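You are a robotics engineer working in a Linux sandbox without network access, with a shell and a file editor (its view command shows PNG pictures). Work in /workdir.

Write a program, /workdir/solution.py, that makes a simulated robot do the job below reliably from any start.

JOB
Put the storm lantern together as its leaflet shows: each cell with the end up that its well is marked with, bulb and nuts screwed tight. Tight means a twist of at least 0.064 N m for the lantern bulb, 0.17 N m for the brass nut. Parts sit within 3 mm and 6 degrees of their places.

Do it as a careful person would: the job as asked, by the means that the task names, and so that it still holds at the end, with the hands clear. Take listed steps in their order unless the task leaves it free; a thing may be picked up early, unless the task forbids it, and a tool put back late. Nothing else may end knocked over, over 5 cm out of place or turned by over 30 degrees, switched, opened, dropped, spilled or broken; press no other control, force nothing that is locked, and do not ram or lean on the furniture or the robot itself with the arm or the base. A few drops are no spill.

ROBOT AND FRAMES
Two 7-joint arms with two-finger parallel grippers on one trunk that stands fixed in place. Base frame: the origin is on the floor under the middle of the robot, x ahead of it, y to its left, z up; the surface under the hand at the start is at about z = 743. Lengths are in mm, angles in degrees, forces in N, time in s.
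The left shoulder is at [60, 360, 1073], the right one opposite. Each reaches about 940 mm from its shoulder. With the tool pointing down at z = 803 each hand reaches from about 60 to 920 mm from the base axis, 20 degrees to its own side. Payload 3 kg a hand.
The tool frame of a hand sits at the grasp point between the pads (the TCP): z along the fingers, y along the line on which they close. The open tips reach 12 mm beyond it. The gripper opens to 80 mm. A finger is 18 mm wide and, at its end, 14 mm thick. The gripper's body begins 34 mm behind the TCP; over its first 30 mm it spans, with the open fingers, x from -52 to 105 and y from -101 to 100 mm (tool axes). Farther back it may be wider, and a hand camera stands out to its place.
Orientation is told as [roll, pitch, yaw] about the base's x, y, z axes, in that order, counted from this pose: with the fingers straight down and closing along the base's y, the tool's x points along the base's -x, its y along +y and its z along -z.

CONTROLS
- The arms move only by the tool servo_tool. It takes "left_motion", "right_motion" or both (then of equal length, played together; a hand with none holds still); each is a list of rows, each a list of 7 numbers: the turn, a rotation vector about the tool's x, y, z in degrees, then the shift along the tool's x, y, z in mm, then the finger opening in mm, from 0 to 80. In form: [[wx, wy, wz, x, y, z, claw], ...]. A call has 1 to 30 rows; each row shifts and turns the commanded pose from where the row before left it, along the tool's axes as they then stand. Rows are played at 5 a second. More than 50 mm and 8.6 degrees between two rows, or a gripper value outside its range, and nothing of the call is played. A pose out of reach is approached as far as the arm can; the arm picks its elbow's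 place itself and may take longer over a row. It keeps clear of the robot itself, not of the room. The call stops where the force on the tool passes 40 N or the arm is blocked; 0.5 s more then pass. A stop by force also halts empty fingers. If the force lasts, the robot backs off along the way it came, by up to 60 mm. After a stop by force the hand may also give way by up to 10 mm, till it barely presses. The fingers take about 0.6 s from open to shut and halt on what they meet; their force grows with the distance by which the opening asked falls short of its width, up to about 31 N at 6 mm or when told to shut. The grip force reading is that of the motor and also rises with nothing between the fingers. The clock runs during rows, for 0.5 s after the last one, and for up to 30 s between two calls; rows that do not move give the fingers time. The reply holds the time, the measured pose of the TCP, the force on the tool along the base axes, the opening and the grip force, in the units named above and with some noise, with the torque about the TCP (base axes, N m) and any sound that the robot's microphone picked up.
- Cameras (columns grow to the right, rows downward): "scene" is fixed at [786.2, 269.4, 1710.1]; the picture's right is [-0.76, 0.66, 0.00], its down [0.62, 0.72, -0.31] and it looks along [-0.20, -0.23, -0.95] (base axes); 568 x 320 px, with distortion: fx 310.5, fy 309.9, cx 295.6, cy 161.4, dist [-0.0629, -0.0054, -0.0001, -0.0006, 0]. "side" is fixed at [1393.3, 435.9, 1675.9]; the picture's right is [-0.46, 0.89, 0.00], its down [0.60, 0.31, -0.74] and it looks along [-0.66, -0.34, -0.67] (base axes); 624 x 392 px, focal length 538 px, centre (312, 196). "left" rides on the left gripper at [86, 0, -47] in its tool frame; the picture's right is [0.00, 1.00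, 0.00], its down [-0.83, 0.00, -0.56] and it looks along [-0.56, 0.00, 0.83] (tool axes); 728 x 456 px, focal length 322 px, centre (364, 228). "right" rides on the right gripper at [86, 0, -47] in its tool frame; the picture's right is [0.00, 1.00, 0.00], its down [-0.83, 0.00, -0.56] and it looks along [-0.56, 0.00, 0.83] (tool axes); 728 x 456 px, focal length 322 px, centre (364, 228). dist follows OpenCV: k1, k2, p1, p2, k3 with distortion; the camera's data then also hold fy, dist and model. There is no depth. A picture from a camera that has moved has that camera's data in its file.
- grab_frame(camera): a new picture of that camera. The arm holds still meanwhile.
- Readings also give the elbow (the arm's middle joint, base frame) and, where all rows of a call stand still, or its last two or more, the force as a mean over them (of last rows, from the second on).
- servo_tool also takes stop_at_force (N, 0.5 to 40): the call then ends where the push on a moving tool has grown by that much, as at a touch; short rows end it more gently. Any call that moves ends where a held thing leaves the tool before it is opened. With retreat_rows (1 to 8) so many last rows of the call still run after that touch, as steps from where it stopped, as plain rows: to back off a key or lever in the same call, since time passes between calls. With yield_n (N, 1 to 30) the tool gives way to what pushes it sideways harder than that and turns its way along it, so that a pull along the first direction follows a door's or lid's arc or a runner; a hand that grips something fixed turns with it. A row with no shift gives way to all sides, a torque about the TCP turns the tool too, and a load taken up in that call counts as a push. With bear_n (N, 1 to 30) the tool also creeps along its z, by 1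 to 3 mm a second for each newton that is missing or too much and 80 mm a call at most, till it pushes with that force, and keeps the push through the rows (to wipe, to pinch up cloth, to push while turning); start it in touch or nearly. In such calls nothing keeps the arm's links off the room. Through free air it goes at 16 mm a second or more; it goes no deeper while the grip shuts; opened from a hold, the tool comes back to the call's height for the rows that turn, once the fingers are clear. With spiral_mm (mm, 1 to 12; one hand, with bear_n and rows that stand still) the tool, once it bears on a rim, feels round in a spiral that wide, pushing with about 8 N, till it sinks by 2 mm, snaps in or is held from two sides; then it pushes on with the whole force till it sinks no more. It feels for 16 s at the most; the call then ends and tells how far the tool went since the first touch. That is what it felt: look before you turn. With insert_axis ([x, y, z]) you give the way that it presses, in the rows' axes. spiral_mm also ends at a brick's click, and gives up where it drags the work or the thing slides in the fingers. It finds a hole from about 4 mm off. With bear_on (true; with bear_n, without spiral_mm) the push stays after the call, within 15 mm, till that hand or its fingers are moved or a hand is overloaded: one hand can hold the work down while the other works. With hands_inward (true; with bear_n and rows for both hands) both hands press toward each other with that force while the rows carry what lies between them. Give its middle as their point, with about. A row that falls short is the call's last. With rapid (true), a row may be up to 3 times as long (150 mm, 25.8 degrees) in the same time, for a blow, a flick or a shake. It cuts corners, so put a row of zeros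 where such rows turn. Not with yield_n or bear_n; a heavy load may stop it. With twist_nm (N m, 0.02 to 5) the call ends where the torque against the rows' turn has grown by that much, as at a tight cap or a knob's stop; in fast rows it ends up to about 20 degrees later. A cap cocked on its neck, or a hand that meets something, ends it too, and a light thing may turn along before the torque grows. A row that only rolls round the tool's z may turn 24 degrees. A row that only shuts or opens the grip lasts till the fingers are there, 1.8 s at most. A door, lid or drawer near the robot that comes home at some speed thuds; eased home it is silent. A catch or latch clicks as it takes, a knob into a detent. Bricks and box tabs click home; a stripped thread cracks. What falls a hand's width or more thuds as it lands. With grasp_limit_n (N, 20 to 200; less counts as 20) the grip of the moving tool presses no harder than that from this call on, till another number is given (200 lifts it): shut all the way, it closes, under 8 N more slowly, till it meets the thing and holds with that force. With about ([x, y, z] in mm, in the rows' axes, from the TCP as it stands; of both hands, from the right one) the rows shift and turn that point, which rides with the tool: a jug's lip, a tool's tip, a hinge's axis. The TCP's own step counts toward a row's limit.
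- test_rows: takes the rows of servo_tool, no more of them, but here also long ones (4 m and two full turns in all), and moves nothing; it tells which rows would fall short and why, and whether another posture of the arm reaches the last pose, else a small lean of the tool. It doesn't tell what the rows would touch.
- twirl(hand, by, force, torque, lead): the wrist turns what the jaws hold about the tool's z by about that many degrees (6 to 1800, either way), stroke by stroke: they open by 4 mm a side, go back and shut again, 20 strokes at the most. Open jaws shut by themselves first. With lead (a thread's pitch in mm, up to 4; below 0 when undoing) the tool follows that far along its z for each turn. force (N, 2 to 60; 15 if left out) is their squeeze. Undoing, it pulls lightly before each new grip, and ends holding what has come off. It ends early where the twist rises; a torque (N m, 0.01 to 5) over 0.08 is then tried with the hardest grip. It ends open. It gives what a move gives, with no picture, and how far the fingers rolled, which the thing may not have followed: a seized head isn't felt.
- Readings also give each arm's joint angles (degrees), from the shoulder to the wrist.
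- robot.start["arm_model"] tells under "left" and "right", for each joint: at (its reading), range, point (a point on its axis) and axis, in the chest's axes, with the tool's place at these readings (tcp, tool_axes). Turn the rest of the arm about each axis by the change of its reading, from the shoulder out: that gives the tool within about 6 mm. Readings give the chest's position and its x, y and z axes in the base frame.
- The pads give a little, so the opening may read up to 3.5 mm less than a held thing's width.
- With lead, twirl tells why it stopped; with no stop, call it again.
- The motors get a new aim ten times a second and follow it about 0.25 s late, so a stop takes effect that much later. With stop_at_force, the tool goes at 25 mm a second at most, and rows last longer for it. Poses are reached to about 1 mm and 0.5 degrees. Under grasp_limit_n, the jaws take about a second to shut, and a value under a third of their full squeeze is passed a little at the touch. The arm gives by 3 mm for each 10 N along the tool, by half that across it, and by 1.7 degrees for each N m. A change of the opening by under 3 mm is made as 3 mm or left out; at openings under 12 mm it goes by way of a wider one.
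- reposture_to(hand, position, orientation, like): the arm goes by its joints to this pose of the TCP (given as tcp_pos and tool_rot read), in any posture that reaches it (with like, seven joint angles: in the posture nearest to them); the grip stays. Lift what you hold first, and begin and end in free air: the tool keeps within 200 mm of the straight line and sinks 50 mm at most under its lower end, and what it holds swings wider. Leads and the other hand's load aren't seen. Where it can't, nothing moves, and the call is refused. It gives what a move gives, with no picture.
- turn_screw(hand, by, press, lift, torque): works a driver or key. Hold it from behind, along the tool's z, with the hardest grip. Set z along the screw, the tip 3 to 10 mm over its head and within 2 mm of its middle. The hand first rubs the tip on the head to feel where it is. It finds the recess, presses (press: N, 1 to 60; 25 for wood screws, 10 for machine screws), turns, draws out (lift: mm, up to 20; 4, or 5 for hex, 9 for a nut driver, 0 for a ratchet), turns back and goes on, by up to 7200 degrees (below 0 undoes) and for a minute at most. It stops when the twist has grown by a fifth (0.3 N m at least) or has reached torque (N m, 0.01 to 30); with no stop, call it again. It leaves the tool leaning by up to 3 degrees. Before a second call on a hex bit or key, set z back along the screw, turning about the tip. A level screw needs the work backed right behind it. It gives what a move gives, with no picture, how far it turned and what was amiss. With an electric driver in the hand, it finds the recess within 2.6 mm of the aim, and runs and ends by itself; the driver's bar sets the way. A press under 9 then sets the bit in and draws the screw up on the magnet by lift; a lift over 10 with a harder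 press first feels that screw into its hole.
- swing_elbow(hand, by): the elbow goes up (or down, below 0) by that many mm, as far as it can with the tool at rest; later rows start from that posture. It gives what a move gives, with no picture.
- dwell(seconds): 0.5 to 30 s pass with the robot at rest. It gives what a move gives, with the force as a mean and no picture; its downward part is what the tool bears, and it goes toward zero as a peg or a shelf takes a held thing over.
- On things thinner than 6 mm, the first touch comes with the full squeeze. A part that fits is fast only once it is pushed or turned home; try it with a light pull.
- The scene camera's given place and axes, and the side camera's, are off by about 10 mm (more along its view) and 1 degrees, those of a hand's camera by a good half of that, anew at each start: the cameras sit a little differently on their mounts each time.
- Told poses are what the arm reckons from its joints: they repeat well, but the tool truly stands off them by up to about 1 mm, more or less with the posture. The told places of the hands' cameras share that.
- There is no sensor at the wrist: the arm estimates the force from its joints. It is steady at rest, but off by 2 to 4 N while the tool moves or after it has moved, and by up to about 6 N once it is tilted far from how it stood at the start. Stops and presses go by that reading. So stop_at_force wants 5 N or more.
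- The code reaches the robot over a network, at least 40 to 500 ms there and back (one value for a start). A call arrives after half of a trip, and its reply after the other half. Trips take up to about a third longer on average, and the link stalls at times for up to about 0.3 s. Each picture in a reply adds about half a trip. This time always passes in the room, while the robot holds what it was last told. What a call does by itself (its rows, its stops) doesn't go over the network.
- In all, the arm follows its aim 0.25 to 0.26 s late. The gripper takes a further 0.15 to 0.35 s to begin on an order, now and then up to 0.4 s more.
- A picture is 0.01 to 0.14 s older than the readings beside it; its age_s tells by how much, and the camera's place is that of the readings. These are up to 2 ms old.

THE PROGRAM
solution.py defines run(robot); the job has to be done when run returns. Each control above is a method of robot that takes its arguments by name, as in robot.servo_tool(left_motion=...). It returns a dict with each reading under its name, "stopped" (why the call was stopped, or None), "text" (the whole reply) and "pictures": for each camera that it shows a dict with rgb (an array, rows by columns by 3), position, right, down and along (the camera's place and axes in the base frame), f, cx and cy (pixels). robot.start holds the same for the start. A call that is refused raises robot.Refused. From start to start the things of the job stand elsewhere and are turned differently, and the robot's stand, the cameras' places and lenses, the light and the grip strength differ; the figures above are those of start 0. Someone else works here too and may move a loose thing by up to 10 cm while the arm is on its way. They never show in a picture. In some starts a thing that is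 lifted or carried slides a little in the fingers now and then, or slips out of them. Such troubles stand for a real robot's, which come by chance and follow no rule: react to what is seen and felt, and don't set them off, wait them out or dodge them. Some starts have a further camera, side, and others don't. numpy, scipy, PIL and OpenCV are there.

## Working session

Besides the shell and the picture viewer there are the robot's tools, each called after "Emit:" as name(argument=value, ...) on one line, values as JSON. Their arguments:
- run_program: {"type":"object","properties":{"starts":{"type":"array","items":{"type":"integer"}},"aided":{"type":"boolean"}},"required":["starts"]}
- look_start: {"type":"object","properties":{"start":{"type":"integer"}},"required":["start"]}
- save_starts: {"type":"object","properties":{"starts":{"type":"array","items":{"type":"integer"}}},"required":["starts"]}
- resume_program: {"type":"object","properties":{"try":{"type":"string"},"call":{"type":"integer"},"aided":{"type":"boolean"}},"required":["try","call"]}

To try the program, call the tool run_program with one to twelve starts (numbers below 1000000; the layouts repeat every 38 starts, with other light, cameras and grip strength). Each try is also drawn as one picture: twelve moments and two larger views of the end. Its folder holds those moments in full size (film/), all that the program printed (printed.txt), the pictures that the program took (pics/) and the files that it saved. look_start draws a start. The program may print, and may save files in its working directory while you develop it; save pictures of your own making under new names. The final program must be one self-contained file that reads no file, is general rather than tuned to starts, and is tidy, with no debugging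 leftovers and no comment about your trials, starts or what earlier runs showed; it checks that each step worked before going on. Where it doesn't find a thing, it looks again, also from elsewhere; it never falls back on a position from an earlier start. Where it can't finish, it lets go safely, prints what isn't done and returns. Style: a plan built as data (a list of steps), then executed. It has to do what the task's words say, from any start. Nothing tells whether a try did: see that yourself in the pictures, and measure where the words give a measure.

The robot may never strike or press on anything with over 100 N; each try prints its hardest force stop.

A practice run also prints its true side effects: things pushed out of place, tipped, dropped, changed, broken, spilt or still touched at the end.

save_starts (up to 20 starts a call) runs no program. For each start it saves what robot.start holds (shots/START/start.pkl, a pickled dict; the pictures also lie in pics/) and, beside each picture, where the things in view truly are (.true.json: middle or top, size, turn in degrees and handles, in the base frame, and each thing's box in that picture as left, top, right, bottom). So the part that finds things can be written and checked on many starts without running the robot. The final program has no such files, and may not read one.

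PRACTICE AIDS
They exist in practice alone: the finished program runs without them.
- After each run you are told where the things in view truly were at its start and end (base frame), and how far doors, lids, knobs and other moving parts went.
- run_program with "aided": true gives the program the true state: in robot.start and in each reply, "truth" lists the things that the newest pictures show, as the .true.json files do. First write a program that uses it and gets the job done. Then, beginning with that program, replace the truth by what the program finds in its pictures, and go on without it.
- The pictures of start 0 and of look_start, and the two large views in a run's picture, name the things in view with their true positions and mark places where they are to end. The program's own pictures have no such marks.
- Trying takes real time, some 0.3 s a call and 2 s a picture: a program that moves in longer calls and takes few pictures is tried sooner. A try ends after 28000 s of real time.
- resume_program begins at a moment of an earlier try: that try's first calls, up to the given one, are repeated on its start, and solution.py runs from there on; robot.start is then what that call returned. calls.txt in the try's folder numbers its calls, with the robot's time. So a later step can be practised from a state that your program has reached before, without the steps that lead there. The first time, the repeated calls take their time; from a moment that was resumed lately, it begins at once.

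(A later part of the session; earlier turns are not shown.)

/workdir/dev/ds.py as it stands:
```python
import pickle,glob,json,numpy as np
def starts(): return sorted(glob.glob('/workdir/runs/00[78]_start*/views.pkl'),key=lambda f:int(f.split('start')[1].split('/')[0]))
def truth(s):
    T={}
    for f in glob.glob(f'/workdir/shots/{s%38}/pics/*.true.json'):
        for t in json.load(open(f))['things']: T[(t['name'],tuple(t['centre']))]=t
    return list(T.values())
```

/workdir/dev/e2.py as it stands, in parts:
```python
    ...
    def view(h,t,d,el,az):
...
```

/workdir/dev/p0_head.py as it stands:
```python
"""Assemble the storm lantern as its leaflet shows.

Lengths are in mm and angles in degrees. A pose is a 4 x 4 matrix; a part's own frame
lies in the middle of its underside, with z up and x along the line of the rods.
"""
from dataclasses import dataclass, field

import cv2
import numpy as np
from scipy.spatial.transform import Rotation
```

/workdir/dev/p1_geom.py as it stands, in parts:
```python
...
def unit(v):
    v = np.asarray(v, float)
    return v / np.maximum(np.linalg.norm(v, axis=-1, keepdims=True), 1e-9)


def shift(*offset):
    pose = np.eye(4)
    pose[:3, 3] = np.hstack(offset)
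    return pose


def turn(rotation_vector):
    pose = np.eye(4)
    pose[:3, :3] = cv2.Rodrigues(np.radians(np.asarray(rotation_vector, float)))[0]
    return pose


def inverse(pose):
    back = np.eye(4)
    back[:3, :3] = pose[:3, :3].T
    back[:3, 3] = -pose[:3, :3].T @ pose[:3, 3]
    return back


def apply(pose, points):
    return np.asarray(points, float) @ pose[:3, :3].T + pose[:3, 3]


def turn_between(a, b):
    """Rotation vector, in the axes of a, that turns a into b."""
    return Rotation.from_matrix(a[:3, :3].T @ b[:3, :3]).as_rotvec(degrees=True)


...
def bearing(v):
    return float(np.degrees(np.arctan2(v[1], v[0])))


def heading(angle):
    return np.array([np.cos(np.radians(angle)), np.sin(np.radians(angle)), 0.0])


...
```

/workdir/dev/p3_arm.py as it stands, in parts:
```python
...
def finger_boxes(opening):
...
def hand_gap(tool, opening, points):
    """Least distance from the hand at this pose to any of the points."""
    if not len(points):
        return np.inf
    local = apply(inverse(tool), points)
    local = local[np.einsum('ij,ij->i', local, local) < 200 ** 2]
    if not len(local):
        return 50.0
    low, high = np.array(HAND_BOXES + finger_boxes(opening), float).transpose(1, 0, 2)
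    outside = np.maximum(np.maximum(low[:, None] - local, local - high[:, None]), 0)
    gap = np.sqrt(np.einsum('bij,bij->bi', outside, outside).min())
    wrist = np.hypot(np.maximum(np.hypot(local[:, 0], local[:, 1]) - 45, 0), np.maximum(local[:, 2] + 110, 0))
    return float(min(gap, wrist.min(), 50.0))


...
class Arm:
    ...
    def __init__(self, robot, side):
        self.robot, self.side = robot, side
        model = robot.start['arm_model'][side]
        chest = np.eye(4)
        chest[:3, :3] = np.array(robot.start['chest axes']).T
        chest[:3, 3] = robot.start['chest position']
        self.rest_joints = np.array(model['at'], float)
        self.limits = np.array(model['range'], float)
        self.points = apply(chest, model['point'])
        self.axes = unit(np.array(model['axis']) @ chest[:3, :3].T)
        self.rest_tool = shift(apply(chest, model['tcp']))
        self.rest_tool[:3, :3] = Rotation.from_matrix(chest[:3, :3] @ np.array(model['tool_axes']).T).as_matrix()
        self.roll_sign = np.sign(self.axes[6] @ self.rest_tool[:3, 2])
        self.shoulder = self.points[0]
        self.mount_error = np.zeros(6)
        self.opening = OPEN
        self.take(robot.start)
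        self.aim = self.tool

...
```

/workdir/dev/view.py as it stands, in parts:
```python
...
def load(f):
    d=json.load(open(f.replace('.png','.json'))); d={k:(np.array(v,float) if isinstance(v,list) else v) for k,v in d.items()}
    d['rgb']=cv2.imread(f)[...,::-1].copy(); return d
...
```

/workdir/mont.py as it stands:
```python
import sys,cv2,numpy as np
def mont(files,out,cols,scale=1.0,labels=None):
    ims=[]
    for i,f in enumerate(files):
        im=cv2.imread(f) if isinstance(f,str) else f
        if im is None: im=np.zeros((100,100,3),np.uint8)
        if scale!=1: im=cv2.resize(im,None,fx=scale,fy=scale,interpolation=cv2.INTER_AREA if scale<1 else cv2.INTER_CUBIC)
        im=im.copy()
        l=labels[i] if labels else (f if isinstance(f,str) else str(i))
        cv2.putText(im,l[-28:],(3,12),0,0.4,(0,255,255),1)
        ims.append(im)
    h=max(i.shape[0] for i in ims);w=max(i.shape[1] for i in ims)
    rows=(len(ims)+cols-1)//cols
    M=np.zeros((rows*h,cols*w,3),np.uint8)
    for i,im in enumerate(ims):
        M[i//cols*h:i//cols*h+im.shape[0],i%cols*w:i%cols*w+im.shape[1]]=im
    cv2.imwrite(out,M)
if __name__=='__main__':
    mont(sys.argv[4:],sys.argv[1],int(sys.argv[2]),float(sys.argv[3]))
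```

View /workdir/pics/m.png

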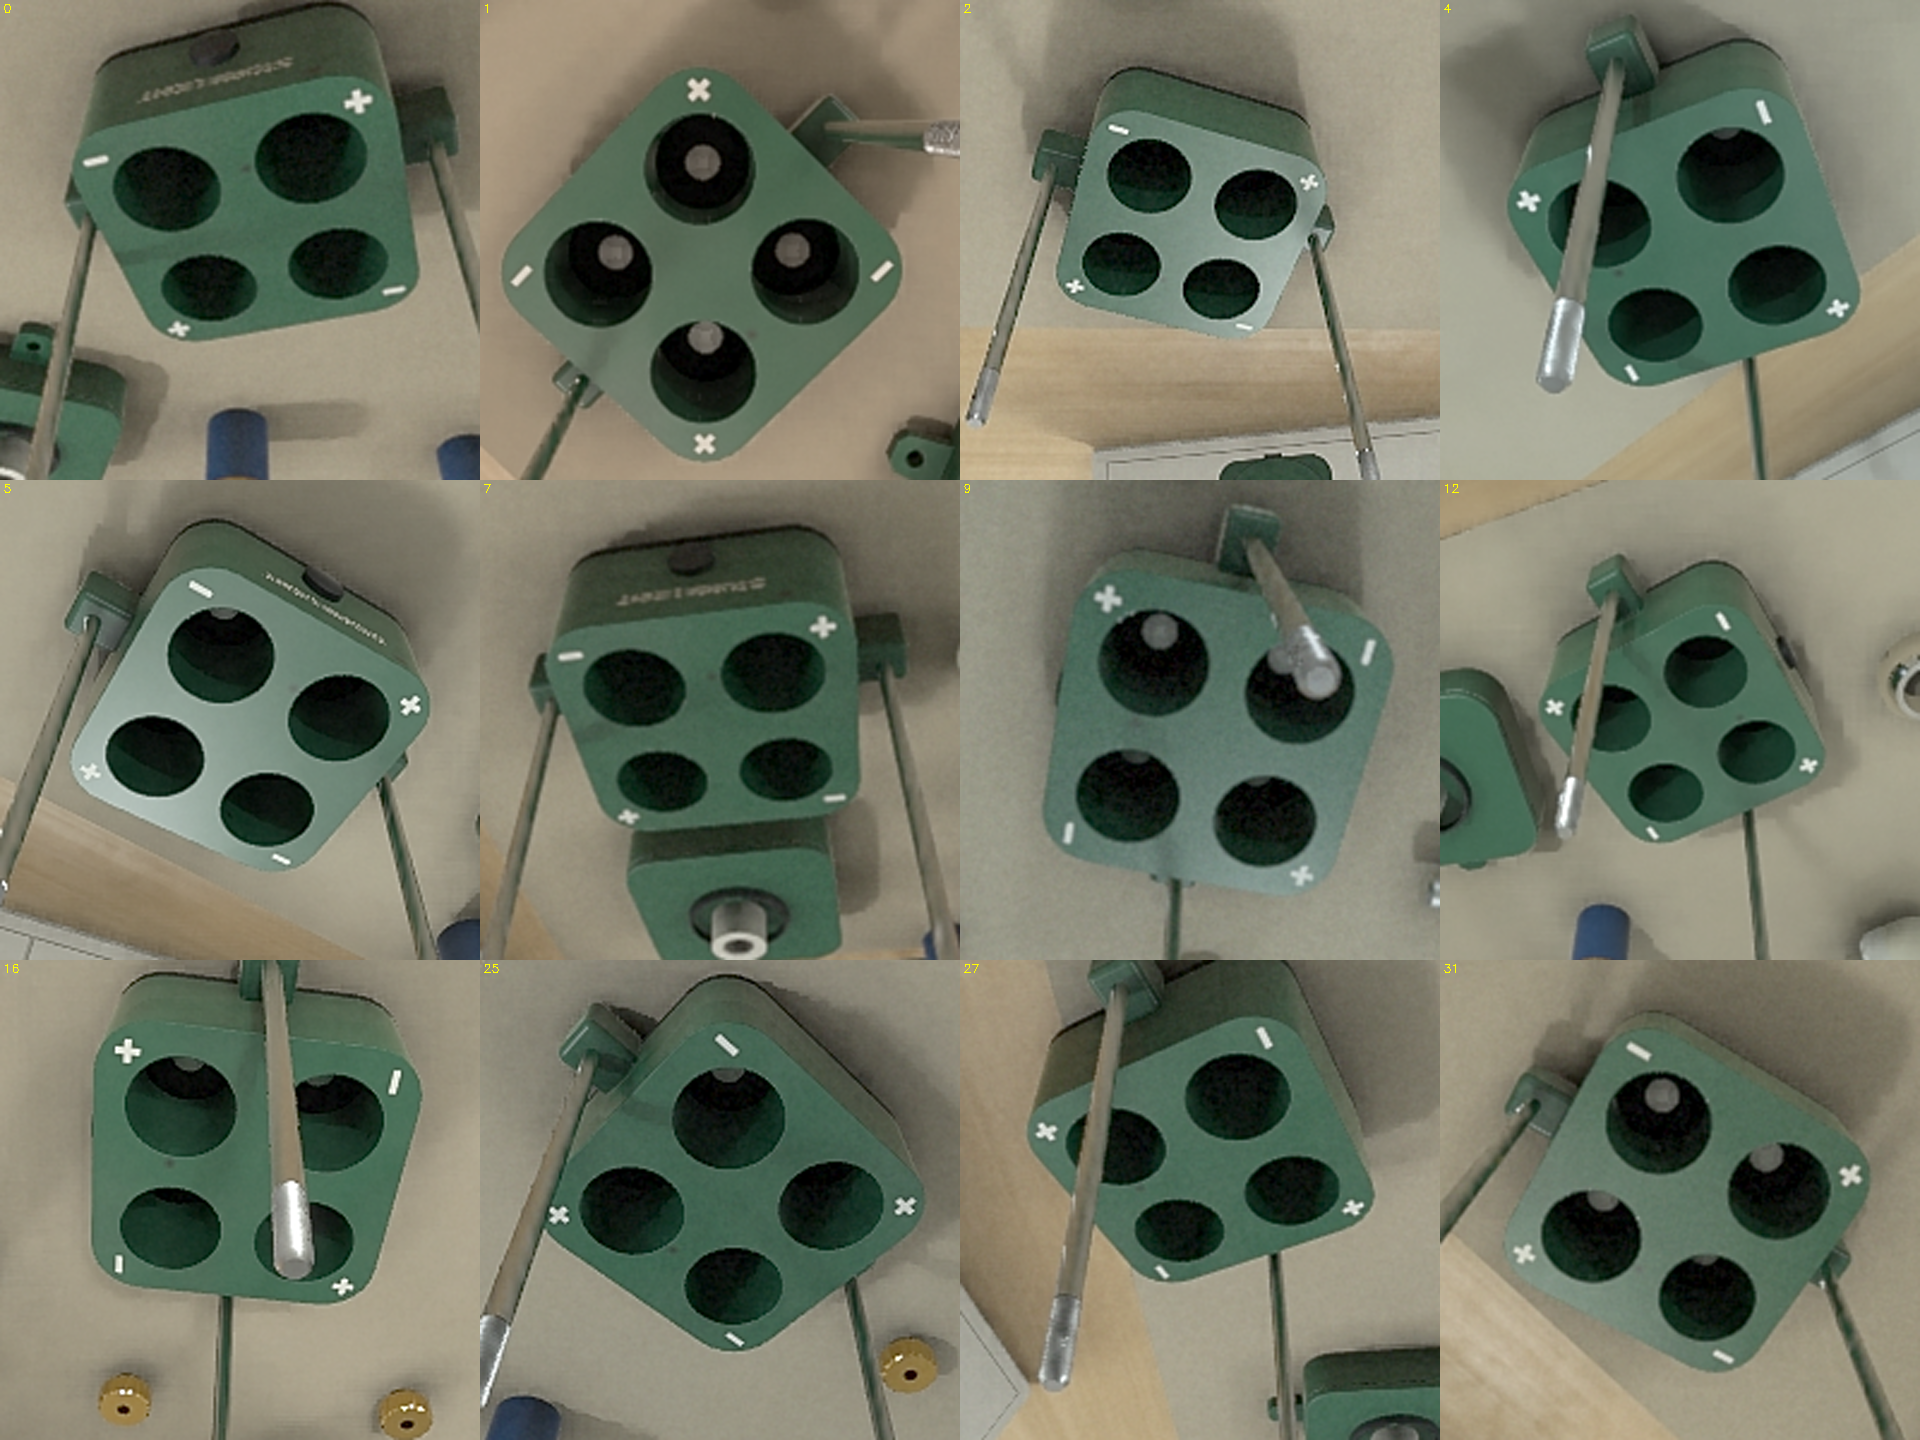

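```bash
cd /workdir; cat > dev/p2_shapes.py <<'E'

# ---------------------------------------------------------------- shapes

RAY_STEPS = np.array([1, 2, 3.5, 6, 9, 13, 17, 22, 27, 33, 40, 48, 57, 67, 78, 90, 105, 120, 140])


class Body:
    """A profile of (radius, height), bottom up, swept round an upright axis or a rectangle.

    `sharp` lists the profile's corners that show as lines; the rest show only as an outline.
    """

    def __init__(self, profile, sharp=(), at=(0, 0), core=(0, 0), hollow=False, outlined=True):
        self.profile = np.array(profile, float)
        self.at, self.core = np.array(at, float), np.array(core, float)
        self.hollow, self.outlined = hollow, outlined and not hollow
        rings = [self.ring(k) for k in range(len(profile))]
        self.points = np.concatenate([points for points, _ in rings])
        self.outward = np.concatenate([outward for _, outward in rings])
        self.corner = np.concatenate([np.full(len(points), k) for k, (points, _) in enumerate(rings)])
        self.sharp = np.isin(self.corner, sharp)

    def ring(self, corner, spacing=2.0):
        radius, height = self.profile[corner]
        points, outward = [], []
        count = max(3, int(radius * np.pi / 2 / spacing))
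        for quarter, signs in enumerate(((1, 1), (-1, 1), (-1, -1), (1, -1))):
            middle = np.r_[self.at + self.core * signs, height]
            arc = [heading(90 * (quarter + (k + 0.5) / count)) for k in range(count)]
            side, ahead = heading(90 * quarter + 90), heading(90 * quarter + 180)
            flat = np.arange(spacing / 2, 2 * self.core[quarter % 2], spacing)
            points += [middle + radius * way for way in arc] + [middle + radius * side + s * ahead for s in flat]
            outward += arc + [side] * len(flat)
        return np.array(points), np.array(outward)

    def edges(self, eye):
        """Points and directions of the lines that the body would show from `eye`."""
        keep = self.sharp
        walls = []
        if self.outlined:
            rise = np.diff(np.vstack([self.profile[0] - (1, 0), self.profile, self.profile[-1] - (1, 0)]), axis=0)
            ray = eye - self.points
            level = np.einsum('ij,ij->i', ray, self.outward)
            below, above = (rise[k, 1] * level - rise[k, 0] * ray[:, 2] > 0 for k in (self.corner, self.corner + 1))
            keep = keep | (below != above)
            walls = [] if self.core.any() else self.walls(eye)
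        lines = [(self.points[keep], np.cross(Z, self.outward[keep]))] + walls
        return np.concatenate([p for p, _ in lines]), np.concatenate([t for _, t in lines])

    def walls(self, eye, spacing=2.0):
        lines, away = [], eye[:2] - self.at
        for (r0, z0), (r1, z1) in zip(self.profile, self.profile[1:]):
            cosine = (r0 - (r1 - r0) / max(z1 - z0, 1e-6) * (z0 - eye[2])) / max(np.hypot(*away), 1e-6)
            if z1 > z0 and abs(cosine) < 0.98:
                for sign in (1, -1):
                    way = heading(bearing(away) + sign * np.degrees(np.arccos(cosine)))
                    a, b = np.r_[self.at, z0] + r0 * way, np.r_[self.at, z1] + r1 * way
                    count = max(1, int(np.linalg.norm(b - a) / spacing))
                    share = (np.arange(count)[:, None] + 0.5) / count
                    lines.append((a + share * (b - a), np.tile(unit(b - a), (count, 1))))
        return lines

    def contains(self, points, margin):
        flat = np.maximum(np.abs(points[..., :2] - self.at) - self.core, 0)
        radius = np.interp(points[..., 2], self.profile[:, 1], self.profile[:, 0])
        return ((np.hypot(flat[..., 0], flat[..., 1]) < radius - margin)
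                & (points[..., 2] > self.profile[0, 1] + margin) & (points[..., 2] < self.profile[-1, 1] - margin))


class Shape:
    """The look of a part: its bodies less its hollows."""

    def __init__(self, *bodies, clear=False):
        self.bodies, self.clear = bodies, clear
        self.height = max(body.profile[-1, 1] for body in bodies if not body.hollow)
        layers = []
        for body in bodies:
            if not body.hollow:
                heights = np.arange(body.profile[0, 1], body.profile[-1, 1], 8)
                radii = np.interp(heights, body.profile[:, 1], body.profile[:, 0])
                layers += [body.points, Body(np.c_[radii, heights], at=body.at, core=body.core).points]
        self.cloud = np.unique((np.concatenate(layers) / 2).round(), axis=0) * 2
        self.radius = np.hypot(self.cloud[:, 0], self.cloud[:, 1]).max()

    def contains(self, points, margin=0.15):
        inside = np.zeros(points.shape[:-1], bool)
        for body in self.bodies:
            inside = inside & ~body.contains(points, -margin) if body.hollow else inside | body.contains(points, margin)
        return inside

    def hides(self, points, eye, margin=0.15):
        if self.clear or not len(points):
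            return np.zeros(len(points), bool)
        rays = points[:, None] + unit(eye - points)[:, None] * RAY_STEPS[:, None]
        return self.contains(rays, margin).any(axis=1)

    def edges(self, eye):
        lines = [body.edges(eye) for body in self.bodies]
        points, tangents = np.concatenate([p for p, _ in lines]), np.concatenate([t for _, t in lines])
        seen = ~self.hides(points, eye)
        return points[seen], tangents[seen]

E
cat > dev/p2_view.py <<'E'

# ---------------------------------------------------------------- pictures

def nudge(change):
    """Small change of a pose, given as a turn and a shift."""
    return shift(change[3:]) @ turn(change[:3])


class View:
    """A picture from a hand camera."""

    def __init__(self, arm, picture):
        self.arm, self.tool, self.width = arm, arm.tool, arm.width
        self.told = shift(picture['position'])
        self.told[:3, :3] = Rotation.from_matrix(np.array([picture[k] for k in ('right', 'down', 'along')]).T).as_matrix()
        self.focal, self.centre = picture['f'], np.array([picture['cx'], picture['cy']]) - 0.5
        self.image = cv2.GaussianBlur(np.asarray(picture['rgb'], np.float32), (0, 0), 0.6)
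        self.size = np.array(self.image.shape[1::-1])
        self.fingers = Shape(*[Body([(0.5, low[2]), (0.5, high[2])], at=np.add(low, high)[:2] / 2,
                                    core=np.subtract(high, low)[:2] / 2, outlined=False)
                               for low, high in finger_boxes(self.width)])

    @property
    def camera(self):
        return self.told @ nudge(self.arm.mount_error)

    def project(self, points, camera=None):
        local = apply(inverse(self.camera if camera is None else camera), points)
        return self.centre + self.focal * local[..., :2] / np.maximum(local[..., 2:], 1)

    def sample(self, pixels):
        grid = pixels.reshape(len(pixels), -1, 2).astype(np.float32)
        return cv2.remap(self.image, grid, None, cv2.INTER_CUBIC, borderMode=cv2.BORDER_REPLICATE).reshape(*pixels.shape[:-1], 3)

    def shows(self, points, others=()):
        """Which of the points are in the picture, behind neither the fingers nor other things."""
        pixels, eye = self.project(points), self.camera[:3, 3]
        seen = ((pixels > 4) & (pixels < self.size - 5)).all(axis=1)
        back = inverse(self.tool)
        local, local_eye = apply(back, points), apply(back, eye)
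        reach = np.linalg.norm(local - local_eye, axis=1, keepdims=True)
        near = local_eye + unit(local - local_eye) * np.minimum(reach, 150)
        seen[seen] = ~self.fingers.hides(near[seen], local_eye, -1)
        for shape, pose in others:
            back = inverse(pose)
            seen[seen] = ~shape.hides(apply(back, points[seen]), apply(back, eye))
        return seen

    def match(self, shape, pose, reach, others=()):
        """Seek the shape's lines in the picture, within `reach` pixels of where the pose puts them."""
        points, tangents = shape.edges(apply(inverse(pose), self.camera[:3, 3]))
        seen = self.shows(apply(pose, points), others)
        points, tangents = points[seen], tangents[seen]
        if len(points) < 3:
            return Match(self, np.zeros((0, 3)), np.zeros((0, 2)), np.zeros((0, 2)), np.zeros(0))
        pixels = self.project(apply(pose, points))
        along = unit(self.project(apply(pose, points + 0.3 * tangents)) - pixels)
        normals = along[:, ::-1] * (1, -1)
        offsets = np.arange(-reach - 1, reach + 1.01, 0.5)
        lines = pixels[:, None] + offsets[:, None] * normals[:, None]
        colours = sum(self.sample(lines + k * along[:, None]) for k in (-1.2, 0, 1.2)) / 3
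        slope = np.linalg.norm(colours[:, 2:] - colours[:, :-2], axis=2)
        before, middle, after = slope[:, :-2], slope[:, 1:-1], slope[:, 2:]
        offsets = offsets[2:-2]
        worth = np.where((middle >= before) & (middle > after), middle / (middle + 12), 0)
        best = np.argmax(worth * np.exp(-0.5 * (offsets / (0.8 * reach)) ** 2), axis=1)
        a, b, c, strength = (values[np.arange(len(best)), best] for values in (before, middle, after, worth))
        found = offsets[best] + 0.25 * np.clip((a - c) / np.minimum(a - 2 * b + c, -1e-6), -1, 1)
        return Match(self, points, normals, pixels + found[:, None] * normals, np.clip(strength * 1.6 - 0.2, 0, 1))


@dataclass
class Match:
    """Points of a shape, with the lines in a picture that they should lie on."""
    view: View
    points: np.ndarray
    normals: np.ndarray
    pixels: np.ndarray
    strength: np.ndarray

    def misses(self, pose, camera=None):
        return np.einsum('ij,ij->i', self.view.project(apply(pose, self.points), camera) - self.pixels, self.normals)


def solve(misses, strength, start, spread, scale):
    """Robust least squares; each unknown is expected within its `spread` of zero."""
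    values, free = np.array(start, float), np.flatnonzero(spread)
    for _ in range(4):
        now = misses(values)
        slopes = np.array([misses(values + 0.01 * np.eye(len(values))[k]) - now for k in free]).T / 0.01
        weighted = slopes.T * (strength / (1 + (now / scale) ** 2) ** 2)
        prior = 1 / np.asarray(spread, float)[free] ** 2
        values[free] -= np.linalg.solve(weighted @ slopes + np.diag(prior), weighted @ now + prior * values[free])
    return values


def fit(shape, pose, views, spread, others=(), reaches=(6, 4, 3, 2)):
    """Pose that lays the shape's lines best onto the pictures, and the share of them that was found."""
    change = np.zeros(6)
    for reach in reaches:
        matches = [view.match(shape, pose @ nudge(change), reach, others) for view in views]
        strength = np.concatenate([match.strength for match in matches])
        if len(strength) < 12:
            return pose, 0.0

        def misses(values):
            return np.concatenate([match.misses(pose @ nudge(values)) for match in matches])
        change = solve(misses, strength, change, spread, reach / 2.5)
    return pose @ nudge(change), float(np.mean(np.minimum(2 * strength, 1) * np.exp(-(misses(change) / 0.9) ** 2)))
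E
cat > dev/p2_parts.py <<'E'

ROD_X, ROD_TOP, WELL_XY, DECK = 62.0, 172.0, 23.0, 52.0
CORNERS = ((1, 1), (-1, 1), (-1, -1), (1, -1))
BASE = Shape(
    Body([(18, 0), (18, DECK)], sharp=[1], core=(32, 32)),
    *[Body([(16.9, 8), (16.9, DECK)], sharp=[1], at=np.multiply(c, WELL_XY), hollow=True) for c in CORNERS],
    *[Body([(3, 20), (3, 150), (3, 171), (2, ROD_TOP)], at=(x, 0)) for x in (ROD_X, -ROD_X)],
    *[Body([(1, 0), (1, 20)], at=(x, 0), core=(9, 8), outlined=False) for x in (60, -60)])
E
cat > dev/build.sh <<'E'
#!/bin/bash
# build.sh tailfile -> solution.py
cd /workdir
cat dev/p0_head.py dev/p1_geom.py dev/p2_shapes.py dev/p2_parts.py dev/p2_view.py dev/p2_find.py dev/p3_arm.py "$@" > solution.py
E
chmod +x dev/build.sh; touch dev/p2_find.py
cat > dev/L.py <<'E'
import sys,pickle,time; sys.path.insert(0,'/workdir'); sys.path.insert(0,'/workdir/dev')
from ds import *
from mont import mont
for _f in ('p0_head','p1_geom','p2_shapes','p2_parts','p2_view','p2_find','p3_arm'):
    exec(compile(open(f'/workdir/dev/{_f}.py').read(),_f,'exec'),globals())
np.set_printoptions(precision=2,suppress=True,linewidth=170)
class FA:
    def __init__(s,side): s.side=side; s.mount_error=np.zeros(6)
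def loadviews(f):
    arms={s:FA(s) for s in ('left','right')}; out=[]
    for d in pickle.load(open(f,'rb')):
        a=arms[d['side']]; a.tool=d['tool']; a.width=d['width']
        v=View(a,d['pic']); v.tag=d.get('tag'); v.raw=d['pic']['rgb']; v.joints=d.get('joints'); v.d=d; out.append(v)
    return arms,out
def sno(f): return int(f.split('start')[1].split('/')[0])
def tpose(t):
    return shift(t['centre'][:2],t['foot_top_z'][0])@turn(t['yaw']*Z)
def draw(v,items,centre=None,half=100,scale=3,gamma=.7,others=()):
    if centre is None: centre=apply(items[0][1],[0,0,min(items[0][0].height/2,40)])
    u=v.project(np.array([centre]))[0].round().astype(int)
    M=np.array([[scale,0,-(u[0]-half)*scale],[0,scale,-(u[1]-half)*scale]],float)
    im=cv2.warpAffine((255*(v.raw[...,::-1]/255.)**gamma).astype(np.uint8),M,(int(2*half*scale),)*2,flags=cv2.INTER_CUBIC)
    for sh,po in items:
        p,_=sh.edges(apply(inverse(po),v.camera[:3,3])); P=apply(po,p); P=P[v.shows(P,others)]
        for q in v.project(P)@M[:,:2].T+M[:,2]: cv2.circle(im,tuple((q*16).round().astype(int)),14,(0,0,255),-1,cv2.LINE_AA,4)
    return im
E
python - <<'E'
exec(open('/workdir/dev/L.py').read())
for f in starts()[:3]:
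    arms,V=loadviews(f)
    for v in V:
        m=inverse(v.tool)@v.told
        print(v.arm.side,v.tool[:3,3],m[:3,3],'base-frame diff',v.told[:3,3]-apply(v.tool,[85.7,0,-47]), m[:3,2].round(4), v.joints)
E
```

```text
left [ 400.    95.  1029.9] [ 85.18  -0.92 -48.25] base-frame diff [ 1.05 -0.92  0.86] [-0.56 -0.    0.83] [ 14.5  -3.2  17.  126.5  15.1  81.2  25.7]
left [ 620.    95.  1029.7] [ 85.06  -0.9  -47.98] base-frame diff [ 0.91 -0.9   0.73] [-0.56  0.    0.83] [12.8 25.3 12.6 88.1  2.1 83.5 24.5]
left [526.5 -71.9 955. ] [ 85.81  -1.62 -47.9 ] base-frame diff [ 1.11 -1.18  0.9 ] [-0.56  0.    0.83] [ 33.4  22.4  10.3 106.2  -4.9  51.8  92.9]
left [473.8 -36.4 954.8] [ 84.57  -1.16 -47.55] base-frame diff [ 1.05 -1.13  0.73] [-0.56  0.    0.83] [ 31.3  10.5  13.9 125.7 -15.9  38.5  58.6]
left [576.3 -45.4 968.1] [ 84.91   0.03 -48.24] base-frame diff [ 0.99 -0.75  0.78] [-0.56  0.    0.83] [ 27.1  44.1  17.1  67.1 -10.   95.5   5.2]
left [ 550.2   65.  1025.4] [ 84.89   1.23 -47.74] base-frame diff [ 1.31 -0.66  0.75] [-0.56 -0.    0.83] [  7.6   7.3  24.2 117.2  -3.9  56.  -49.3]
left [597.7   3.4 955.8] [ 85.97   1.38 -47.95] base-frame diff [ 1.19 -0.74  0.95] [-0.56 -0.    0.83] [  8.6  26.1  27.8 103.6 -14.6  53.7 -90.6]
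right [ 400.2 -124.3 1030. ] [ 85.47   0.11 -46.96] base-frame diff [ 0.19  0.11 -0.14] [-0.56 -0.    0.83] [ 21.1  -5.6   7.5 129.3  13.7  81.4  23.3]
right [ 620.  -124.7 1029.4] [ 85.13   0.15 -47.53] base-frame diff [0.71 0.15 0.33] [-0.56  0.    0.83] [17.3 22.7  4.  91.4  5.1 82.7 20.1]
right [530.1   6.8 955.3] [ 85.86   0.55 -47.3 ] base-frame diff [0.33 0.47 0.3 ] [-0.56  0.    0.83] [ 34.9  16.    3.3 115.4  -1.2  48.9  90.8]
right [474.1 -23.  954.4] [ 85.5    0.44 -47.16] base-frame diff [0.22 0.42 0.2 ] [-0.56  0.    0.83] [ 34.1   4.4   6.1 133.8 -13.6  35.8  58.1]
right [577.1 -23.9 967.6] [ 85.35   0.16 -47.37] base-frame diff [0.31 0.39 0.18] [-0.56  0.    0.83] [28.4 34.   6.  82.6 -2.8 88.7  1.8]
right [ 540.9 -131.2 1025.5] [ 85.33  -0.38 -47.2 ] base-frame diff [0.44 0.28 0.2 ] [-0.56 -0.    0.83] [ 17.    0.3   8.4 125.3  -0.1  54.4 -52.4]
right [593.7 -74.  955.4] [ 85.83  -0.25 -47.45] base-frame diff [0.28 0.05 0.45] [-0.56 -0.    0.83] [ 16.6  17.8  12.2 113.2  -4.8  49.8 -96.7]
left [ 399.5   95.2 1030.3] [ 85.26  -0.73 -48.  ] base-frame diff [ 0.86 -0.73  0.67] [-0.56 -0.    0.83] [ 16.5  -3.2  14.9 126.5  15.1  81.5  25.8]
left [ 619.9   95.6 1029.9] [ 85.48  -0.63 -47.64] base-frame diff [ 0.41 -0.64  0.53] [-0.56 -0.    0.83] [14.4 25.1 10.7 88.2  2.8 83.5 23.9]
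left [ 492.6 -121.1  955.2] [ 86.16  -0.95 -47.7 ] base-frame diff [ 0.29 -1.01  0.7 ] [-0.56 -0.    0.83] [ 38.6  24.2  10.5 103.3  -5.4  53.   93. ]
left [443.2 -81.3 954.4] [ 84.99  -0.79 -47.46] base-frame diff [ 0.57 -0.83  0.57] [-0.56 -0.    0.83] [ 36.   12.2  14.4 123.4 -16.2  38.9  58.5]
left [544.7 -99.3 968.2] [ 85.1    0.04 -47.93] base-frame diff [ 0.71 -0.62  0.59] [-0.56 -0.    0.83] [ 32.7  47.2  17.8  61.9 -11.1  97.5   5.4]
left [ 529.5   13.1 1025.7] [ 85.09   0.34 -47.5 ] base-frame diff [ 0.35 -0.6   0.5 ] [-0.56 -0.    0.83] [ 11.4   9.6  26.2 114.4  -5.4  57.1 -48.3]
left [571.2 -52.4 955.3] [ 85.6    0.88 -47.5 ] base-frame diff [ 0.51 -0.72  0.5 ] [-0.56 -0.    0.83] [ 12.9  28.8  29.7 100.3 -16.9  55.4 -89. ]
right [ 400.4 -124.7 1030. ] [ 85.28   0.16 -47.44] base-frame diff [0.57 0.16 0.19] [-0.56 -0.    0.83] [ 16.7  -5.4  11.5 129.   14.2  81.9  22.7]
right [ 620.3 -125.7 1030.3] [ 85.42   0.08 -47.3 ] base-frame diff [0.36 0.08 0.2 ] [-0.56 -0.    0.83] [14.  22.9  7.9 91.1  3.7 83.  20.6]
right [502.1 -44.4 956.1] [ 85.52   0.26 -47.05] base-frame diff [0.31 0.   0.05] [-0.56 -0.    0.83] [ 27.5   7.9   8.  127.   -1.1  45.2  91.3]
right [444.6 -71.  955.4] [ 85.4    0.24 -47.15] base-frame diff [0.31 0.19 0.2 ] [-0.56 -0.    0.83] [ 28.1  -3.7  10.  143.9 -12.4  33.8  58.2]
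right [547.9 -78.  968. ] [ 85.39   0.17 -47.35] base-frame diff [0.28 0.36 0.18] [-0.56 -0.    0.83] [22.9 24.1  8.2 98.5 -2.7 82.9  2.3]
right [ 506.4 -182.9 1026.1] [ 85.65  -0.18 -47.2 ] base-frame diff [ 0.18 -0.    0.2 ] [-0.56 -0.    0.83] [ 14.7  -8.5   6.9 135.4   1.1  52.9 -54.1]
right [ 561.9 -129.4  955.9] [ 86.03  -0.28 -47.4 ] base-frame diff [ 0.42 -0.12  0.4 ] [-0.56 -0.    0.83] [ 16.5   9.2   8.3 125.1  -1.5  45.7 -99.3]
left [ 399.5   94.6 1029.5] [ 87.07   0.91 -47.14] base-frame diff [-1.14  0.91  0.77] [-0.56  0.    0.83] [ 19.   -3.1  12.5 126.5  14.9  81.4  25.7]
left [ 619.9   94.8 1029.5] [ 86.81   0.85 -47.52] base-frame diff [-0.89  0.85  0.83] [-0.56  0.    0.83] [16.3 25.1  8.5 88.1  3.6 83.5 23.3]
left [459.1 -97.  955.2] [ 85.89   1.02 -47.65] base-frame diff [-0.81  0.64  0.65] [-0.56  0.    0.83] [ 38.8  17.8  10.7 113.   -4.5  49.6  92.9]
left [411.  -56.5 954.9] [ 86.89   0.35 -47.98] base-frame diff [-1.31  0.44  0.76] [-0.56  0.    0.83] [ 37.    6.1  14.  131.7 -15.   36.4  58.6]
left [512.1 -75.2 967.9] [ 87.15  -0.18 -46.98] base-frame diff [-1.08  0.79  0.59] [-0.56  0.    0.83] [31.9 36.9 16.3 79.2 -8.3 90.2  5. ]
left [ 496.9   36.7 1025.5] [ 86.39  -1.06 -47.5 ] base-frame diff [-1.07  0.68  0.5 ] [-0.56  0.    0.83] [ 15.6   2.3  21.2 123.   -1.2  55.  -51.6]
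left [537.8 -29.  955.6] [ 85.72  -1.31 -47.7 ] base-frame diff [-0.85  1.01  0.7 ] [-0.56  0.    0.83] [ 16.2  20.6  24.5 110.8 -10.6  50.7 -92.9]
right [ 399.9 -125.1 1030.7] [ 85.69  -0.68 -47.2 ] base-frame diff [ 0.1  -0.68  0.17] [-0.56  0.    0.83] [ 13.5  -5.7  14.7 129.2  14.2  81.9  22.7]
right [ 620.3 -125.1 1030.1] [ 85.86  -0.37 -47.19] base-frame diff [-0.09 -0.37  0.23] [-0.56  0.    0.83] [11.5 23.  11.  91.2  2.4 82.8 21.5]
right [466.3 -22.9 956.1] [ 85.61  -0.41 -47.  ] base-frame diff [-0.26 -0.33 -0.  ] [-0.56  0.    0.83] [ 25.9   5.7  13.9 130.1  -2.2  44.4  92.3]
right [411.3 -54.3 955.4] [ 85.69  -0.5  -46.99] base-frame diff [-0.04 -0.5  -0.  ] [-0.56  0.    0.83] [ 27.1  -6.3  15.3 146.8 -10.7  33.1  57. ]
right [514.1 -52.9 968.2] [ 85.88  -0.08 -47.12] base-frame diff [-0.05 -0.12  0.19] [-0.56  0.    0.83] [ 23.4  21.6  12.1 102.6  -3.9  81.4   2.8]
right [ 480.  -160.9 1025.9] [ 86.02   0.21 -47.15] base-frame diff [-0.27 -0.27  0.15] [-0.56  0.    0.83] [ 15.6 -11.2   9.6 138.2   2.   52.7 -55.2]
right [ 531.9 -103.2  955.4] [ 85.79   0.16 -47.05] base-frame diff [-0.06 -0.17  0.05] [-0.56 -0.    0.83] [ 18.5   7.1  10.2 128.3  -1.9  44.7 -98.9]
```

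```bash
cd /workdir; cat > dev/p2_find.py <<'E'

def calibrate(arm, base, views):
    """Work out how the camera truly sits on its mount, from pictures of the base; gives its pose too."""
    values = np.r_[np.zeros(6), arm.mount_error]
    spread = [0.1, 0.1, 10, 20, 20, 2] + [1, 1, 1, 6, 6, 10]
    for reach in (16, 12, 8, 6, 4, 3, 2, 2):
        matches = [view.match(BASE, base @ nudge(values[:6]), reach) for view in views]
        strength = np.concatenate([match.strength for match in matches])

        def misses(guess):
            pose, error = base @ nudge(guess[:6]), nudge(guess[6:])
            return np.concatenate([match.misses(pose, match.view.told @ error) for match in matches])
        values = solve(misses, strength, values, spread, reach / 2.5)
        arm.mount_error = values[6:]
    return base @ nudge(values[:6]), misses(values), strength
E
python - <<'E'
exec(open('/workdir/dev/L.py').read())
for s in (0,1,2):
    d=pickle.load(open(f'shots/{s}/start.pkl','rb'))
    for k in ('left','right'):
        print(s,k,np.array(d['pictures'][k]['position'])-d[k+'_tcp_pos']-[-85.7,0,47])
ims=[]
for f in starts():
    arms,V=loadviews(f); b=[t for t in truth(sno(f)) if t['name']=='lantern base'][0]
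    for s,a in arms.items():
        vs=[v for v in V if v.arm is a and v.tag=='cal']
        t=time.time(); p,m,w=calibrate(a,tpose(b),vs)
        diff=np.mean([v.told[:3,3]-apply(v.tool,[85.7,0,-47]) for v in vs],0)
        print(sno(f),s[0],len(vs),'err',p[:3,3]-tpose(b)[:3,3],turn_between(tpose(b),p),'diff',diff,'mount',a.mount_error,'med %.2f'%np.median(np.abs(m[w>.3])),'%.1fs'%(time.time()-t))
        if len(ims)<12: ims.append(draw(vs[len(ims)%len(vs)],[(BASE,p)],half=120,scale=2))
mont(ims,'pics/m.png',4)
E
```

```text
0 left [ 1.  -1.1  0.8]
0 right [0.1 0.3 0. ]
1 left [ 0.3 -0.6  0.7]
1 right [0.1 0.1 0.4]
2 left [-1.2  0.8  0.7]
2 right [-0.3 -0.3 -0.1]
0 l 5 err [ 1.35 -0.57 -3.84] [-0.04 -0.02 -0.26] diff [ 1.13 -0.89  0.82] mount [-0.19 -0.46 -0.04 -3.87  4.69 12.09] med 0.25 0.5s
0 r 5 err [ 0.73  0.31 -4.77] [-0.07 -0.   -0.15] diff [0.32 0.32 0.27] mount [ 0.1  -0.47 -0.03 -0.03 -1.03 -3.71] med 0.35 0.5s
1 l 5 err [ 0.56 -1.43 -3.35] [-0.07  0.1   0.63] diff [ 0.49 -0.76  0.57] mount [-0.12  0.63 -0.4   3.37 -9.6  15.4 ] med 0.29 0.4s
1 r 5 err [ 0.99  0.5  -4.24] [-0.05 -0.    0.5 ] diff [0.3  0.09 0.21] mount [ 0.58  0.02  0.1  -1.28 -3.49  0.89] med 0.22 0.4s
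2 l 5 err [-1.24  0.53 -3.72] [-0.02  0.05  0.4 ] diff [-1.02  0.71  0.64] mount [-0.27  0.23  0.41  3.15  1.14  6.31] med 0.24 0.5s
2 r 5 err [ 0.33 -0.03 -4.06] [ 0.06 -0.01  0.42] diff [-0.14 -0.28  0.08] mount [-0.48 -0.06  0.21 -3.2  -5.73  3.44] med 0.24 0.5s
4 l 5 err [-1.87 -0.76 -3.76] [-0.09 -0.   -0.06] diff [-1.21 -0.82  0.71] mount [-0.1  -0.18 -0.14 -2.94 -3.06 -7.76] med 0.23 0.5s
4 r 5 err [-0.22 -0.45 -4.53] [-0.16 -0.11  2.9 ] diff [ 0.19 -0.38  0.1 ] mount [-0.35 -0.83 -2.6  -6.23  0.95 -1.56] med 0.48 0.5s
5 l 5 err [-0.88  0.81 -5.06] [ 0.04 -0.09 -0.14] diff [-1.01  0.78  0.73] mount [ 0.2  -0.01 -0.08  1.85  1.02 -1.12] med 0.25 0.5s
5 r 5 err [ 0.83 -1.09 -3.88] [ 0.11  0.06 -0.06] diff [-0.36 -0.27  0.08] mount [  0.72  -0.13  -0.41  -1.27  -1.23 -12.8 ] med 0.25 0.5s
7 l 5 err [ 1.01 -1.81 -3.96] [-0.04 -0.13  0.01] diff [ 1.25 -0.2   0.92] mount [-0.03  0.37 -0.36 -2.6   0.48 -2.45] med 0.24 0.5s
7 r 5 err [-0.57  0.55 -4.31] [-0.09  0.01 -0.15] diff [-0.05  0.63  0.11] mount [-0.12 -0.04 -0.68  2.87 -4.53 -3.21] med 0.24 0.5s
9 l 5 err [ 0.   -1.71 -4.09] [ 0.03 -0.01  0.15] diff [-0.59 -1.3   0.75] mount [ 0.46 -0.09  0.06 -2.81 -0.37  7.19] med 0.19 0.4s
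9 r 5 err [ 0.39  0.8  -4.53] [0.11 0.04 0.  ] diff [ 0.37 -0.07  0.11] mount [ 0.09  0.19  0.11 -4.02 -7.38 12.23] med 0.26 0.4s
12 l 5 err [-1.24 -0.67 -2.37] [-0.01 -0.04 -0.19] diff [-1.09 -0.78  0.83] mount [ 0.12 -0.16  0.24  1.75  1.28 -1.1 ] med 0.23 0.5s
12 r 5 err [ 0.2   0.45 -4.37] [ 0.01  0.06 -0.47] diff [ 0.24 -0.3   0.02] mount [ 0.41 -0.18 -0.32 -0.73 -3.7   4.8 ] med 0.23 0.4s
16 l 5 err [-0.46  1.28 -4.46] [-0.07  0.01  0.06] diff [-0.58  0.72  0.7 ] mount [ -0.42  -0.03   0.32   2.3    2.29 -10.72] med 0.33 0.5s
16 r 5 err [-0.07 -0.35 -4.4 ] [0.02 0.01 0.29] diff [-0.32 -0.17  0.29] mount [-0.52 -0.51  0.06  1.24  5.05  0.54] med 0.24 0.4s
23 l 5 err [ 0.99  1.24 -4.73] [-0.02  0.    0.12] diff [0.88 0.4  0.66] mount [-0.95 -0.41  0.52  1.9  -4.3  -4.27] med 0.21 0.5s
23 r 5 err [ 0.71 -0.92 -2.8 ] [-0.23  0.31 -0.03] diff [-0.16  0.25  0.15] mount [-0.36 -0.16  0.34 -0.26 -0.51 -8.87] med 0.33 0.5s
25 l 5 err [-0.49  0.2  -3.57] [-0.13  0.04 -0.04] diff [-1.08  0.68  0.8 ] mount [ 0.22  0.14 -0.   -3.64 -1.03 -1.01] med 0.29 0.5s
25 r 5 err [-0.29 -0.92 -4.6 ] [ 0.    0.08 -0.36] diff [-0.05 -0.2   0.14] mount [ 0.43 -0.09 -0.   -5.25 -5.68 -0.96] med 0.24 0.5s
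27 l 5 err [-2.1  -0.03 -4.63] [-0.03  0.2  -0.  ] diff [-1.36  0.45 -0.01] mount [-0.1  -0.65  0.16  1.5   9.05 -6.34] med 0.25 0.4s
27 r 5 err [-0.54 -0.71 -4.05] [-0.07  0.06  0.23] diff [-0.05 -0.27  0.25] mount [-0.07 -0.15 -0.19 -0.14 -0.79 -5.31] med 0.24 0.5s
31 l 5 err [-2.4   1.55 -5.06] [0.08 0.21 0.02] diff [-0.64  1.31  0.78] mount [ 0.29 -0.07  0.13 -0.95 -5.85 -0.66] med 0.25 0.5s
31 r 5 err [-1.08  0.43 -4.9 ] [0.16 0.08 0.08] diff [-0.59 -0.29 -0.19] mount [ 0.15 -0.13 -0.12  2.64 -1.45 -3.69] med 0.39 0.5s
34 l 5 err [-0.98 -1.79 -5.47] [-0.04  0.13  0.46] diff [-0.92 -0.48  0.62] mount [ 0.38  0.75 -0.93 -0.1  -5.1   3.36] med 0.21 0.4s
34 r 5 err [ 0.02 -1.05 -4.61] [-0.09  0.04 -0.33] diff [ 0.12 -0.23  0.05] mount [ 0.19  0.59  0.07  4.49  2.09 -6.67] med 0.22 0.4s
```

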